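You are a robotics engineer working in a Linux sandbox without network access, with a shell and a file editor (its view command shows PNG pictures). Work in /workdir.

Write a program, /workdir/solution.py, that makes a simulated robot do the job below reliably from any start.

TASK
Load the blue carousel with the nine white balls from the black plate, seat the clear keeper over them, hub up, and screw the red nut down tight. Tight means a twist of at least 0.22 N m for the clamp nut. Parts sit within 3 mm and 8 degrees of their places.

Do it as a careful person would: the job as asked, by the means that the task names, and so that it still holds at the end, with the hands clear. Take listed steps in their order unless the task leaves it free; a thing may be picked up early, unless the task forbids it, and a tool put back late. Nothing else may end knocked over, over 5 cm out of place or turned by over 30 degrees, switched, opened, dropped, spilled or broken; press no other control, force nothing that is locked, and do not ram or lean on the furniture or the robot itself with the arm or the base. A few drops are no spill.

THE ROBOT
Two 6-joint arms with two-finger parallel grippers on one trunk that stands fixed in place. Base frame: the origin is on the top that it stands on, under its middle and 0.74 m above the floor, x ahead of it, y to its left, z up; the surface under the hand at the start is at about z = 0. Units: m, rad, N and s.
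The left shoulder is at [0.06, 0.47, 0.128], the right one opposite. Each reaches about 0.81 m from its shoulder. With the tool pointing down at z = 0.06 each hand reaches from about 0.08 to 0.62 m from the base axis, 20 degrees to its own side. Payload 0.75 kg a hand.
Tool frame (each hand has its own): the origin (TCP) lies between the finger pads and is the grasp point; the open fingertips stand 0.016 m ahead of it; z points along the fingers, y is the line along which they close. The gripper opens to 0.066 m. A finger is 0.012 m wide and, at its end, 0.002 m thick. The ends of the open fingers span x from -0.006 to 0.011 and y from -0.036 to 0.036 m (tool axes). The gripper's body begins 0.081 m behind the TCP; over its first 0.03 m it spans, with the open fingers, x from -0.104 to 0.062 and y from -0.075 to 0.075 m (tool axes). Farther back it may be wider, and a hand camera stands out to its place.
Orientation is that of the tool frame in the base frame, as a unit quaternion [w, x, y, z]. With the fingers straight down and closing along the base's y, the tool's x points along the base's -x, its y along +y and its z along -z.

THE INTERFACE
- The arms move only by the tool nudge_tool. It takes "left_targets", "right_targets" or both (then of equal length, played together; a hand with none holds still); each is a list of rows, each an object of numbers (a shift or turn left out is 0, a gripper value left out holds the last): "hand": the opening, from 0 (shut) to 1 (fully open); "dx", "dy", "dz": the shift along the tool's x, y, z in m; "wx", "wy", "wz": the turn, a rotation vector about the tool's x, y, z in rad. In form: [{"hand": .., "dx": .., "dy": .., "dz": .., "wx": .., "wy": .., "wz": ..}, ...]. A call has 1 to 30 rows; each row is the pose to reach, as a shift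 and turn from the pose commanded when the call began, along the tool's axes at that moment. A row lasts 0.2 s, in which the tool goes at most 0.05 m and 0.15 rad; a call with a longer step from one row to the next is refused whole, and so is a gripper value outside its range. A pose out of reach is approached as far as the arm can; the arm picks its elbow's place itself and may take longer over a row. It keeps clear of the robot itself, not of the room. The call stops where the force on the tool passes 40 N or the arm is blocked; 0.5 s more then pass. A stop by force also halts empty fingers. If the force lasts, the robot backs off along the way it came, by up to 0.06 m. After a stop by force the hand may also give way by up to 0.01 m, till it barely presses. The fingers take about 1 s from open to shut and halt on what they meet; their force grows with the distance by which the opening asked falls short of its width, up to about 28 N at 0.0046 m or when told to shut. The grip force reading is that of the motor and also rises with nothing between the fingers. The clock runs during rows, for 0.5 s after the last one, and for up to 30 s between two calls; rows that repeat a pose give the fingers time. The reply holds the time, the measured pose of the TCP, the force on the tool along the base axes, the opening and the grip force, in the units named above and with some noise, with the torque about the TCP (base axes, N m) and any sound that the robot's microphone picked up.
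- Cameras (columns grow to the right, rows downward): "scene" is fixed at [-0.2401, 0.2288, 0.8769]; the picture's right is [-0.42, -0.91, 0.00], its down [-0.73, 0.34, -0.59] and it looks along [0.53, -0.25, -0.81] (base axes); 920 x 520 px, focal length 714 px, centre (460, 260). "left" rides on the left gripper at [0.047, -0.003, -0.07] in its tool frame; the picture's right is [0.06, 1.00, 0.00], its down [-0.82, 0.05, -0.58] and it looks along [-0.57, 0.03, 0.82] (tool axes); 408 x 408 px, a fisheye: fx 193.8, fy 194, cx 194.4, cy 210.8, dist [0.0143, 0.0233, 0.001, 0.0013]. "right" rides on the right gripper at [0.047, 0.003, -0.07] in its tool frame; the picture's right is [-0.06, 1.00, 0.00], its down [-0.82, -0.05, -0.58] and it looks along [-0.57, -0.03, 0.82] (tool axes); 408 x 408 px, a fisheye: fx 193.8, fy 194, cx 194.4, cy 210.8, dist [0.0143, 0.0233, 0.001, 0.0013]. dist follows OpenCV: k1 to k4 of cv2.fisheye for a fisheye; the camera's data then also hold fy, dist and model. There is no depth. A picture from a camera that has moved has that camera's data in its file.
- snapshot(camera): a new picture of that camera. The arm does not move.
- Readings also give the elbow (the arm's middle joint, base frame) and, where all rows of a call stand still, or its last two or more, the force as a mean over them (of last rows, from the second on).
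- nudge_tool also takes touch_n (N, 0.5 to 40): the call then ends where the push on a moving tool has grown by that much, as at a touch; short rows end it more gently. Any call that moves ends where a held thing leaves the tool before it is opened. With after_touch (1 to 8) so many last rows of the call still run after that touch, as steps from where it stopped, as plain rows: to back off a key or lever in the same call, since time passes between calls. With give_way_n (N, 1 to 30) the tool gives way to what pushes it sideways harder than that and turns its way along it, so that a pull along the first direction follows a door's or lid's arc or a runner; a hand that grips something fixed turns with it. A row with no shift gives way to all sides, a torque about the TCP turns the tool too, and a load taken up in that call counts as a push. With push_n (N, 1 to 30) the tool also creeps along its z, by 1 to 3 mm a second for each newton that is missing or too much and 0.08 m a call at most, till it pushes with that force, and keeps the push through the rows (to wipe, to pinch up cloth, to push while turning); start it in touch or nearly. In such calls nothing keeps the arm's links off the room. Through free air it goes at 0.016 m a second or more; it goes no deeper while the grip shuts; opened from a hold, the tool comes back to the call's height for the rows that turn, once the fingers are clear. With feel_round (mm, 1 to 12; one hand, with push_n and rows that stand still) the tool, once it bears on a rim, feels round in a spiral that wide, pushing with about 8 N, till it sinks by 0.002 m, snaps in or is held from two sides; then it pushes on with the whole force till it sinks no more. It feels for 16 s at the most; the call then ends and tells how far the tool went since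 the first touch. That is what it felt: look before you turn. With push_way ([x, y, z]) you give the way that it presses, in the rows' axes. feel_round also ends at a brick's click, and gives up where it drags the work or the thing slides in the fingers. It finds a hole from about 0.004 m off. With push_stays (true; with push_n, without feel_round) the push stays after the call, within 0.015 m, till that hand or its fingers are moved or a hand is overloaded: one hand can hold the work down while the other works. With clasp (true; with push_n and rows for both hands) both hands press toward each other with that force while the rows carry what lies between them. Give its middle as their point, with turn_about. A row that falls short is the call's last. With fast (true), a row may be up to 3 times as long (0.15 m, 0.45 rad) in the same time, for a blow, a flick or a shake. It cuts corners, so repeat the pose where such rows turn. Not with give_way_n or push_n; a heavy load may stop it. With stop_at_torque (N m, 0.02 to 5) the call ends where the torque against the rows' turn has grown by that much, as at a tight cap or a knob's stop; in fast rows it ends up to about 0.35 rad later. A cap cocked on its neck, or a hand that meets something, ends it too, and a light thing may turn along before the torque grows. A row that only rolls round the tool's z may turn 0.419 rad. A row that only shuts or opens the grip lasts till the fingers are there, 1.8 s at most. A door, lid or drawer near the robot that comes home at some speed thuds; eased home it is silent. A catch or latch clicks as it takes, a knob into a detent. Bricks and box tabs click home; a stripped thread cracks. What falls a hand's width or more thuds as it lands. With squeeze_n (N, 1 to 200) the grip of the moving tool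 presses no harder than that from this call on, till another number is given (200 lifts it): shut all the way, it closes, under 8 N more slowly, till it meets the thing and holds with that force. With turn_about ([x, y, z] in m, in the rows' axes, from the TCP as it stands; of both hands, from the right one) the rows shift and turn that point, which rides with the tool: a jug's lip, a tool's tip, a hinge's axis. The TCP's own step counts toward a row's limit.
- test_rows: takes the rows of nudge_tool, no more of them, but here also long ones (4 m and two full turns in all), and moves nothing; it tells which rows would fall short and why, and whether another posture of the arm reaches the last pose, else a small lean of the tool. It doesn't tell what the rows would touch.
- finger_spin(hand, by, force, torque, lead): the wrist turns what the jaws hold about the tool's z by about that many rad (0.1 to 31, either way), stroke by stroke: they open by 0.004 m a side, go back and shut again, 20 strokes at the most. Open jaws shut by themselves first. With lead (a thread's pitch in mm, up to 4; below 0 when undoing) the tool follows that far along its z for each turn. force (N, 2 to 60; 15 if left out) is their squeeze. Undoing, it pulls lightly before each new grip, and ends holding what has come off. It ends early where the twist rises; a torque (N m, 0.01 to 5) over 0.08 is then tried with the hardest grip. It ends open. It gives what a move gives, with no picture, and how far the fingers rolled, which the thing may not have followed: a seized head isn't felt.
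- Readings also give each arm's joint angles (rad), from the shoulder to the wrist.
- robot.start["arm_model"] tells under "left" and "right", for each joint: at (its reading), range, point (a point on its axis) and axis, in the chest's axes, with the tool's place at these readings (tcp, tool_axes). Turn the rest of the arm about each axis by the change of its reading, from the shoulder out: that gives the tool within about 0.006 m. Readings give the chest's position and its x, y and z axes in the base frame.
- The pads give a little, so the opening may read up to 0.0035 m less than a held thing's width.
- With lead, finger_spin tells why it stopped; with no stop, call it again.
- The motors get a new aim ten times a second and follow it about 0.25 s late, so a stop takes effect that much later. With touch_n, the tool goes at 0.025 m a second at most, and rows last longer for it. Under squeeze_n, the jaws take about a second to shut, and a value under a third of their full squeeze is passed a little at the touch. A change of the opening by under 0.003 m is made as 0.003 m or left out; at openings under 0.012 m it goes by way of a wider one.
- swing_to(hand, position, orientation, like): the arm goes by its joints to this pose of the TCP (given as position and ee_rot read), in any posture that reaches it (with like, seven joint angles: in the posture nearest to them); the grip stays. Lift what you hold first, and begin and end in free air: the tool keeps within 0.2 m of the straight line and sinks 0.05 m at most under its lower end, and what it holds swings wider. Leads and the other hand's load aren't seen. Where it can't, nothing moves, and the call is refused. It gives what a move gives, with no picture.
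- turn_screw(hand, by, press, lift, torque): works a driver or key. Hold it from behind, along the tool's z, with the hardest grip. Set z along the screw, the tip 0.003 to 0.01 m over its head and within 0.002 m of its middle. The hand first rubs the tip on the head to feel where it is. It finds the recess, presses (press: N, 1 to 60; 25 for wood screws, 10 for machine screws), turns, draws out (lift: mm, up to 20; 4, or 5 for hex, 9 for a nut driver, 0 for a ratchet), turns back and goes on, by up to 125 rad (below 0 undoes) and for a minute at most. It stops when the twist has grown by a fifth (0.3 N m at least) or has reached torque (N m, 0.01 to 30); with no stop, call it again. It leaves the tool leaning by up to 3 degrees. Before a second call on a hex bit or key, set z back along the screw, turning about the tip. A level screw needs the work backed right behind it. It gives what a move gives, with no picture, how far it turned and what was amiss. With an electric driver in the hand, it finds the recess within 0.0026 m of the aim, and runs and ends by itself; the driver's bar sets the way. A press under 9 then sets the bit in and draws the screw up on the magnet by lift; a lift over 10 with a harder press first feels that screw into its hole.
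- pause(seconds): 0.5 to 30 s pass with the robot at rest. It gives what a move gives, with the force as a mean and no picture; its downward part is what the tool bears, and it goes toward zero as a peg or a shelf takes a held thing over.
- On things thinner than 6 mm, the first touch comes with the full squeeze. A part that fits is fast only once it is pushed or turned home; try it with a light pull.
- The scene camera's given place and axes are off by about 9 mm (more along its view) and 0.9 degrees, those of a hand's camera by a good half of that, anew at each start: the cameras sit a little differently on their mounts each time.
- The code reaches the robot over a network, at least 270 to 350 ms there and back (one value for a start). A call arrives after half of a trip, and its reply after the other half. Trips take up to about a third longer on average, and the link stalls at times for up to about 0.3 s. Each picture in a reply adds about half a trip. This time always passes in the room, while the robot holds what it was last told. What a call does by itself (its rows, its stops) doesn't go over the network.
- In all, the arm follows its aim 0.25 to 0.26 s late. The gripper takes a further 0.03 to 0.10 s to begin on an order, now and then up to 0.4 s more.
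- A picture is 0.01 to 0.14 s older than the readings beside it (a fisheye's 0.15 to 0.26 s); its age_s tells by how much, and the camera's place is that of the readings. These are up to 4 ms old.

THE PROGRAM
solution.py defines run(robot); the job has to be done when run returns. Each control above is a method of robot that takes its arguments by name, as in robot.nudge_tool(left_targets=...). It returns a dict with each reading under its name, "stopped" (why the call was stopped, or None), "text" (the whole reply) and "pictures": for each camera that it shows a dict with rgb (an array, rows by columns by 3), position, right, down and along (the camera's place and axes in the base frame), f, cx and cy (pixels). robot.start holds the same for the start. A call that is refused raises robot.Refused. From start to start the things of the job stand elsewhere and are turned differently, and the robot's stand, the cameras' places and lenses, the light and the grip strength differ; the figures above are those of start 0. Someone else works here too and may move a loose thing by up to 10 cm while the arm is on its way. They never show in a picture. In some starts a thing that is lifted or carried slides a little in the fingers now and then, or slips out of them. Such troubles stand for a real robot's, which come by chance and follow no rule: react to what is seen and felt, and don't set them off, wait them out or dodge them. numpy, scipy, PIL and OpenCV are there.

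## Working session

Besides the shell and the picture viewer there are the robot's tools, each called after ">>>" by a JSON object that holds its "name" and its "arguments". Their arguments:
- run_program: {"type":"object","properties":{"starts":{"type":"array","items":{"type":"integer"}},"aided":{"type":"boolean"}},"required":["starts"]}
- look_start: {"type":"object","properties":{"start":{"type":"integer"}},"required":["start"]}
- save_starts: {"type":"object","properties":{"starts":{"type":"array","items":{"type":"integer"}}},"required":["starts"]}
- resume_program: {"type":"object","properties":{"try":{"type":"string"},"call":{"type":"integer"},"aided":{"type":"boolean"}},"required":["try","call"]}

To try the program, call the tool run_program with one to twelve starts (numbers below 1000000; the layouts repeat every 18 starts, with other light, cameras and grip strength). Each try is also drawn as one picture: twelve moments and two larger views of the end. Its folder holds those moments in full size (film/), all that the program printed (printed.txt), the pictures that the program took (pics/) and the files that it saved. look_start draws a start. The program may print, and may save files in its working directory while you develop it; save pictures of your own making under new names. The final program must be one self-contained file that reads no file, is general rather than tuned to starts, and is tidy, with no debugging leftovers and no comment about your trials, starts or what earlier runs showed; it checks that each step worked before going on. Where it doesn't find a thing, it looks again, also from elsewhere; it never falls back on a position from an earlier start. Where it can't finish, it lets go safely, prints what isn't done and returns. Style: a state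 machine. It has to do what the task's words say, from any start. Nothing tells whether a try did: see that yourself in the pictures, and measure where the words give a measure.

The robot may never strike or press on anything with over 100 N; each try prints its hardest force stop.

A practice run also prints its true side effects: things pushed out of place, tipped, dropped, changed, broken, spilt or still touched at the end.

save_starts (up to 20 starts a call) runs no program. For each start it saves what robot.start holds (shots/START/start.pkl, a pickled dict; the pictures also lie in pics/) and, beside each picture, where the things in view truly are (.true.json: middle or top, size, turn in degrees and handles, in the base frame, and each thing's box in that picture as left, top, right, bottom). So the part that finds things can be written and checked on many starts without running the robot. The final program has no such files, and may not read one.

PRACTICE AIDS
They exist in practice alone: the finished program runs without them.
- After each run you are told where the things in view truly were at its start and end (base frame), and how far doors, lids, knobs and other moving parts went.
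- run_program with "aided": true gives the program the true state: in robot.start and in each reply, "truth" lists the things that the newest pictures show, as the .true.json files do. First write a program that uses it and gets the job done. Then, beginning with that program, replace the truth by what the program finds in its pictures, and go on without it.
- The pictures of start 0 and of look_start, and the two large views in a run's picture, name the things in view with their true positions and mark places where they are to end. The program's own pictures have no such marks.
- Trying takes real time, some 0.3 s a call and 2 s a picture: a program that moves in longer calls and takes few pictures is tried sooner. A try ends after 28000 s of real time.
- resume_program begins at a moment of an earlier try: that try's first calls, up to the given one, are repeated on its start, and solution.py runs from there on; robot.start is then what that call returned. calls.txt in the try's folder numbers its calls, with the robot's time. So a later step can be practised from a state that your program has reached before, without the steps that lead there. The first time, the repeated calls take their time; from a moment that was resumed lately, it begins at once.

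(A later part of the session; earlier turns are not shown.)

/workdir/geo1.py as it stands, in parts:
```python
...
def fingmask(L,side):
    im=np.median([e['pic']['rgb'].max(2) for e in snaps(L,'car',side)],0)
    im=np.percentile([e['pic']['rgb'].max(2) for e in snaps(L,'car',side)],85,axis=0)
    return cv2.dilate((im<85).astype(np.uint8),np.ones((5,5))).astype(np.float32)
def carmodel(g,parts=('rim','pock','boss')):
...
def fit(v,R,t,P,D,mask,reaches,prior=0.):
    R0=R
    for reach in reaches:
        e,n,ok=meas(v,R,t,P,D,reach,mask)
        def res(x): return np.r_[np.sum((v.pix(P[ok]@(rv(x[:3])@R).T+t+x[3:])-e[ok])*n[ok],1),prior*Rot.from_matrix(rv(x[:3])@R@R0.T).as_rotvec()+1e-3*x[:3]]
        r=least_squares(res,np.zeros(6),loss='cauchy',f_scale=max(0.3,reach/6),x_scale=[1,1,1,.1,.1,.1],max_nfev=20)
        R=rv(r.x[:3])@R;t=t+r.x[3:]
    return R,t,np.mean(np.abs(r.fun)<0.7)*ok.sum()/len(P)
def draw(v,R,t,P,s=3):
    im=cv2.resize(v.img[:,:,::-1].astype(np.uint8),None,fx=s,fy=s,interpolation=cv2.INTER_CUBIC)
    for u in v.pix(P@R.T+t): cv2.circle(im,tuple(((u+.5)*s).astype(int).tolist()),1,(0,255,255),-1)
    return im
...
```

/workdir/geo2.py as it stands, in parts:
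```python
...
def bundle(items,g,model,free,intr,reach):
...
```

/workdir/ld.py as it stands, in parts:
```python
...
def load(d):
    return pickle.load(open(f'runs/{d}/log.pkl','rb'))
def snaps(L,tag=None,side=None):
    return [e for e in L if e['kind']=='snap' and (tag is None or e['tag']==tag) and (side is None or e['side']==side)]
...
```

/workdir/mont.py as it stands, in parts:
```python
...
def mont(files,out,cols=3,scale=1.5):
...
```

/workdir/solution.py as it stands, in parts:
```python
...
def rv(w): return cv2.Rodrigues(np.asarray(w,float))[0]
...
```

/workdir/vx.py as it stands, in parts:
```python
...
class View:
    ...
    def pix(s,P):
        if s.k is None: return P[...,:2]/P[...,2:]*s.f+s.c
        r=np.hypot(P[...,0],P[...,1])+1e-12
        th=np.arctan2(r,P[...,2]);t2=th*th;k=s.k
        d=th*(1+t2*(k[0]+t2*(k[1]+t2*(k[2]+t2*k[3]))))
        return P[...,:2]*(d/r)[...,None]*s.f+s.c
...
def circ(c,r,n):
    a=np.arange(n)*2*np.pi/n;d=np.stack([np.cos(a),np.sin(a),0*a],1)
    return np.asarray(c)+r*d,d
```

```bash
cd /workdir; cat > geo7.py <<'EOF'
from geo2 import *
def keepmodel(g,parts=('rim','pock','boss','bore')):
    P,D,K=carmodel(g,parts)
    if 'bore' in parts:
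        p,d=circ([0,0,g[3]],g[5],16);P=np.vstack([P,p]);D=np.vstack([D,d]);K=np.r_[K,np.full(16,3)]
    return P,D,K
ims=[]
for d in ('003_start0','003_start3','003_start9'):
    L=load(d);T={t['name']:t for t in L[0]['o']['truth']};c=np.array(T['ball keeper']['centre']);c[2]=0.003;yaw=np.radians(T['ball keeper']['yaw'])
    mask=fingmask(L,'right');it=[]
    g=[0.093,0.072,0.014,0.015,0.015,0.0045]
    for k,e in enumerate(snaps(L,'keep')):
        v=View(e['pic']);R=v.R.T@rv([0,0,yaw]);t=v.R.T@(c-v.p)
        b=(v.img[...,1]-v.img[...,0]).clip(-10,20).astype(np.float32)
        P,D,K=carmodel(g,('rim',));best=None
        for dx in np.arange(-.03,.031,.003):
            for dy in np.arange(-.03,.031,.003):
              for dz in (-.01,0,.01):
                tt=t+v.R.T@[dx,dy,dz]
                sc=v.at(v.pix((P*0.95)@R.T+tt)[None],b).sum()-v.at(v.pix((P*1.05)@R.T+tt)[None],b).sum()
                if best is None or sc>best[0]:best=(sc,tt)
        R,t,q=fit(v,R,best[1],P,D,mask,(8,6),prior=30)
        P,D,K=carmodel(g,('rim','pock'))
        R,t,q=fit(v,R,t,P,D,mask,(8,6,4,3,2))
        it.append((d,'right',k,v,R,t,mask,q,e))
    for reach in (4,3,2,1.5): g,ii,it,med=bundle(it,g,keepmodel,[1,2,3,4,5],False,reach)
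    print(d,(g*1000).round(2),med,[round(o[7],2) for o in it])
    ims.append(draw(it[1][3],it[1][4],it[1][5],keepmodel(g)[0],3)[100:900,200:1000])
    for side in ('left','right'):
        m=np.max([e['pic']['rgb'].max(2) for e in snaps(L,None,side)],0)[:200]>40
        cs=max(cv2.findContours(m.astype(np.uint8),cv2.RETR_EXTERNAL,cv2.CHAIN_APPROX_NONE)[0],key=len)[:,0].astype(float)
        cs=cs[(cs[:,1]>1)&(cs[:,1]<150)&(cs[:,0]>1)&(cs[:,0]<406)]
        r=least_squares(lambda x:np.hypot(*(cs-x[:2]).T)-x[2],[200,200,220],loss='cauchy');print('circle',r.x.round(1))
mont(ims,'pics/a.png',3,0.8)
F=pickle.load(open('carfits2.pkl','rb'))
ims=[]
for o in [F[i] for i in (4,9,38,60,87,120)]:
    v,R,t=o[3:6];P=np.vstack([circ([0,0,0.066],0.004,16)[0],circ([0,0,0.0308],0.004,16)[0]])
    u=(v.pix(R@[0,0,0.045]+t)*8).astype(int);im=draw(v,R,t*1.003,P,8);ims.append(im[max(0,u[1]-250):u[1]+250,max(0,u[0]-150):u[0]+150])
mont(ims,'pics/b.png',6,1)
L=load('003_start0')
for e in L:
    if e['kind']=='move' and e['side']=='right' and abs(e['p'][0]-0.455)<0.002: print(e['o']['text'][-700:], e['o'].keys())
EOF
python3 geo7.py
```

```text
003_start0 [93.   71.36 14.2  14.3  15.83  4.3 ] 0.19243222976422078 [np.float64(0.62), np.float64(0.6), np.float64(0.7), np.float64(0.64), np.float64(0.69), np.float64(0.62)]
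circle [194.4 211.5 230.9]
circle [194.4 210.6 230.4]
003_start3 [93.   71.47 14.27 13.83 15.96  4.25] 0.192672797813842 [np.float64(0.63), np.float64(0.56), np.float64(0.66), np.float64(0.57), np.float64(0.61), np.float64(0.5)]
circle [194.4 210.6 231. ]
circle [194.4 210.5 230.3]
003_start9 [93.   71.42 14.24 13.89 15.9   4.35] 0.20302845202562508 [np.float64(0.57), np.float64(0.55), np.float64(0.57), np.float64(0.57), np.float64(0.63), np.float64(0.6)]
circle [194.6 211.5 231.2]
circle [194.4 210.6 230.4]
, 1.943, 0.009, 1.459, 0.243]
left_elbow: [0.0419, 0.475, 0.4329]
right_position: [0.454, -0.1214, 0.0573]
right_ee_rot: [-0.246, 0.0, 0.969, 0.019]
right_contact_force: [-11.4, -4.4, 9.3]
right_wrist_torque: [1.35, -1.66, -0.79]
right_gripper_width: 0.0661
right_grasp_force: 0.0
right_joint angles: [0.609, 1.189, 0.0, 0.222, 0.36, 2.101, 0.735]
right_elbow: [0.3061, -0.2981, 0.185]
right hand out of reach, approached as far as the arm can: row 3 (row 3: joint 2 at its end (1 is at the shoulder); short by 0.006 m and 0.07 rad)
right joints allow a turn about the tool's z of: [2.269, -3.665]
chest position: [-0.0002, -0.0, 0.128]
chest axes: [[1.0, 0.0, 0.0], [0.0, 1.0, 0.0], [0.0, 0.0, 1.0]] dict_keys(['stopped', 'text', 'time_s', 'left_position', 'left_ee_rot', 'left_contact_force', 'left_wrist_torque', 'left_gripper_width', 'left_grasp_force', 'left_joint angles', 'left_elbow', 'right_position', 'right_ee_rot', 'right_contact_force', 'right_wrist_torque', 'right_gripper_width', 'right_grasp_force', 'right_joint angles', 'right_elbow', 'right hand out of reach, approached as far as the arm can', "right joints allow a turn about the tool's z of", 'chest position', 'chest axes', 'truth', 'pictures'])
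```

View /workdir/pics/a.png

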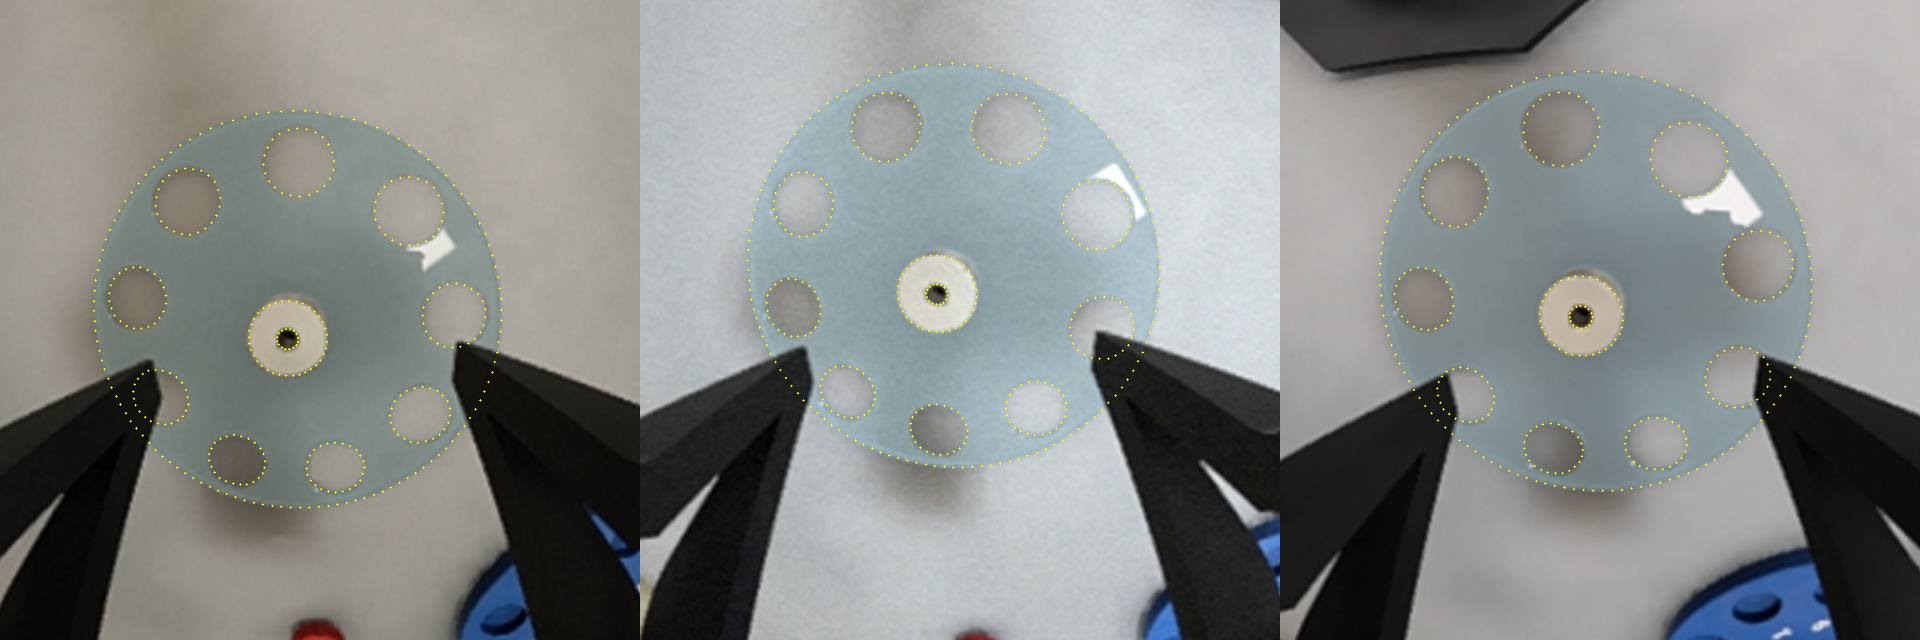

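View /workdir/pics/b.png

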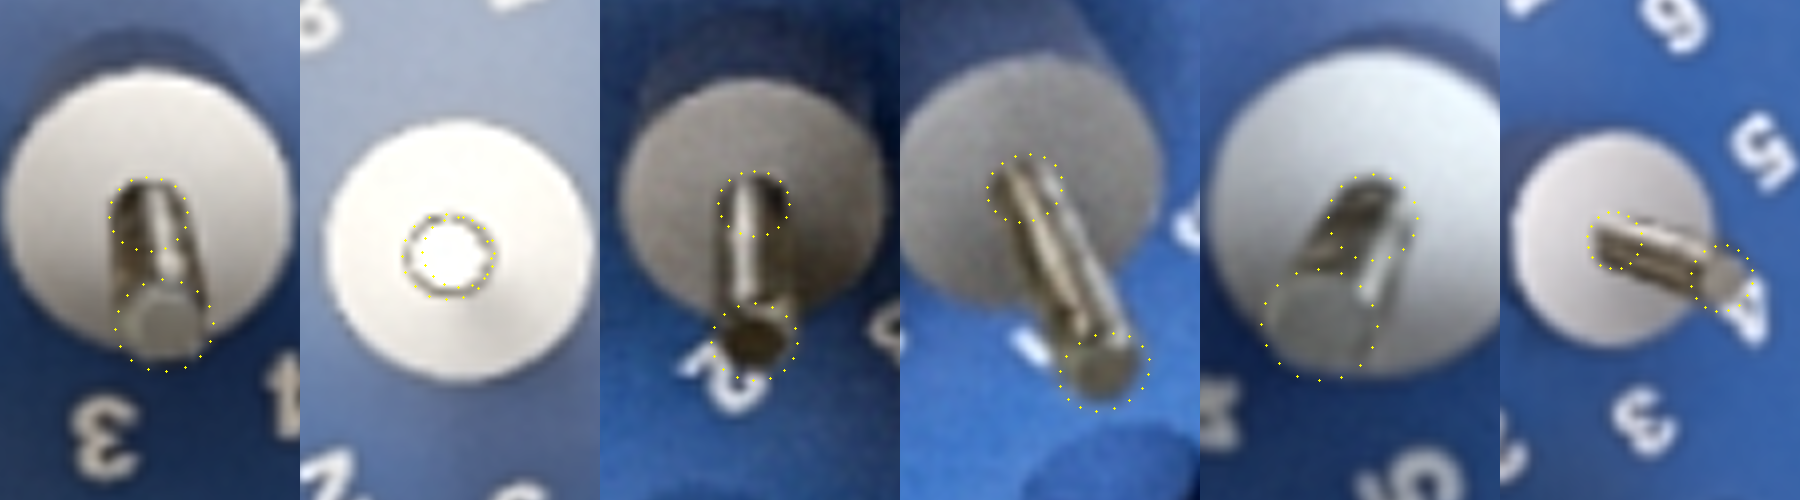

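```bash
cd /workdir; grep -v '^\.$' runs/004_start0/printed.txt | sed -n '53,$p' | cut -d'|' -f1 | cut -c1-150 | head -40; python3 - <<'EOF'
# where does the mast run? triangulate from scene pictures: draw a vertical line over the origin
import pickle,cv2,numpy as np
from vx import *;from mont import mont
ims=[]
for i in (1,13,14,15):
    v=View(pickle.load(open(f'shots/{i}/start.pkl','rb'))['pictures']['scene']);im=v.img[:,:,::-1].astype(np.uint8).copy()
    for z in np.arange(0,0.8,0.1):
        u=v.pix((np.array([0,0,z])-v.p)@v.R);cv2.circle(im,tuple(u.astype(int).tolist()),3,(0,255,255),-1)
    for x in np.arange(-0.1,0.8,0.1):
        for y in (-0.6,0.6,0):
            u=v.pix((np.array([x,y,0])-v.p)@v.R);cv2.circle(im,tuple(u.astype(int).tolist()),3,(0,0,255),-1)
    ims.append(im)
mont(ims,'pics/a.png',2,0.9)
EOF
```

```text
relax True
 target [ -6.3  -4.3 -19.7]
  want [  9.6 -12.3  86.5  -1.1 -76.8   3.7] left [-2.6 -0.2  2.3 -0.7 -0.2 -4.4] mm [-1.1  1.   0.6] 
  want [-2.6 -0.2  2.3 -0.7 -0.2 -4.4] left [-1.4  0.2 -1.9 -1.  -7.2 -3.2] mm [-1.5 -1.5 -0.4] 
  want [-1.4  0.2 -1.9 -1.  -7.2 -3.2] left [-0.7 -0.5  3.4  1.2 -0.4  3.1] mm [0.2 0.8 0.8] 
  want [-0.7 -0.5  3.4  1.2 -0.4  3.1] left [ 0.3  2.5 -2.4  1.2  2.5  0. ] mm [ 0.3 -0.2  0.5] 
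  after pause [ 0.3 -0.4  0.4]
 target [ 5.4  4.5 19.4]
  want [ -7.8  12.  -85.1   1.2  75.6  -7.9] left [ 0.8  2.2 -4.2  0.7  0.1  0.7] mm [ 0.2 -1.1 -0.2] 
  want [ 0.8  2.2 -4.2  0.7  0.1  0.7] left [ 0.7 -2.2 -0.7  1.4 -0.8  0.5] mm [ 0.5 -0.5 -1.3] 
  want [ 0.7 -2.2 -0.7  1.4 -0.8  0.5] left [-1.5 -1.3 -3.3  3.   7.8  2.1] mm [ 0.2  0.8 -1.6] 
  want [-1.5 -1.3 -3.3  3.   7.8  2.1] left [-0.6 -0.7 -1.8  0.4  7.   3.3] mm [ 0.2  1.  -0.9] 
  after pause [-0.   0.2 -0.3]
 target [ 3.  -1.9  2.4]
  want [-8.  -3.2 -2.8  1.9  6.7 -4.2] left [-2.7  2.4 -0.2  1.1  0.3  1.2] mm [-1.   0.4  1.1] 
  want [-2.7  2.4 -0.2  1.1  0.3  1.2] left [ 0.1  2.   0.2  3.   1.2 -0.3] mm [ 0.7 -0.   1. ] 
  want [ 0.1  2.   0.2  3.   1.2 -0.3] left [-0.1 -0.3  0.6  3.3 -3.3 -0.5] mm [ 0.4 -0.7  0. ] 
  want [-0.1 -0.3  0.6  3.3 -3.3 -0.5] left [ 0.9  1.1 -1.  -2.6  1.1  1.2] mm [-0.1 -0.   0.2] 
  after pause [ 0.  -0.   0.5]
 target [18.5  8.1  2.5]
  want [ -27.7   55.9 -100.2   -2.6   45.5  -27.3] left [ 3.3  1.4 -0.7  0.8 -2.5  3.2] mm [ 1.4 -1.3  0.5] 
  want [ 3.3  1.4 -0.7  0.8 -2.5  3.2] left [ 1.  -0.3  0.7  1.8  0.3  0.8] mm [ 0.9 -0.1  0.1] 
  want [ 1.  -0.3  0.7  1.8  0.3  0.8] left [-0.5 -1.1  2.5  0.8 -3.2  1.4] mm [-0.1 -0.   0.2] 
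  after pause [-0.   0.2  0.2]
 target [-18.1  -8.3  -8.4]
  want [ 27.  -51.3 112.6   1.9 -60.5  28.8] left [ 2.1 -8.   3.9 -4.1 -1.8  6.7] mm [ 0.4  0.5 -2.7] 
  want [ 2.1 -8.   3.9 -4.1 -1.8  6.7] left [-2.4  4.4 -2.9  6.1  5.1 -9.3] mm [0.2 0.3 1.3] 
  want [-2.4  4.4 -2.9  6.1  5.1 -9.3] left [ 0.5  0.3  3.1  1.9 -2.7 -5.7] mm [ 0.7 -0.   1.1] 
  want [ 0.5  0.3  3.1  1.9 -2.7 -5.7] left [-1.1 -2.6 -2.3  1.1 -3.3  0.8] mm [-0.7 -1.  -1.9] 
  after pause [-0.6 -0.9 -1.4]
 target [0.8 1.8 2.5]
  want [-0.7 -0.2 -8.   1.1 -0.   1.1] left [-0.   0.8  2.5 -1.5  0.4  4.2] mm [-0.   0.7  1.1] 
  want [-0.   0.8  2.5 -1.5  0.4  4.2] left [ 0.4  0.4 -5.  -1.1  1.9  4.6] mm [-0.3 -0.8 -1.3] 
  want [ 0.4  0.4 -5.  -1.1  1.9  4.6] left [-0.2 -4.   4.  -3.  -3.3 -5.8] mm [-0.5  0.5 -0.8] 
  want [-0.2 -4.   4.  -3.  -3.3 -5.8] left [-0.3  0.6  2.9 -4.8  3.3  4.4] mm [-0.5  1.6  1.1] 
  after pause [-0.5  1.4  1. ]
```

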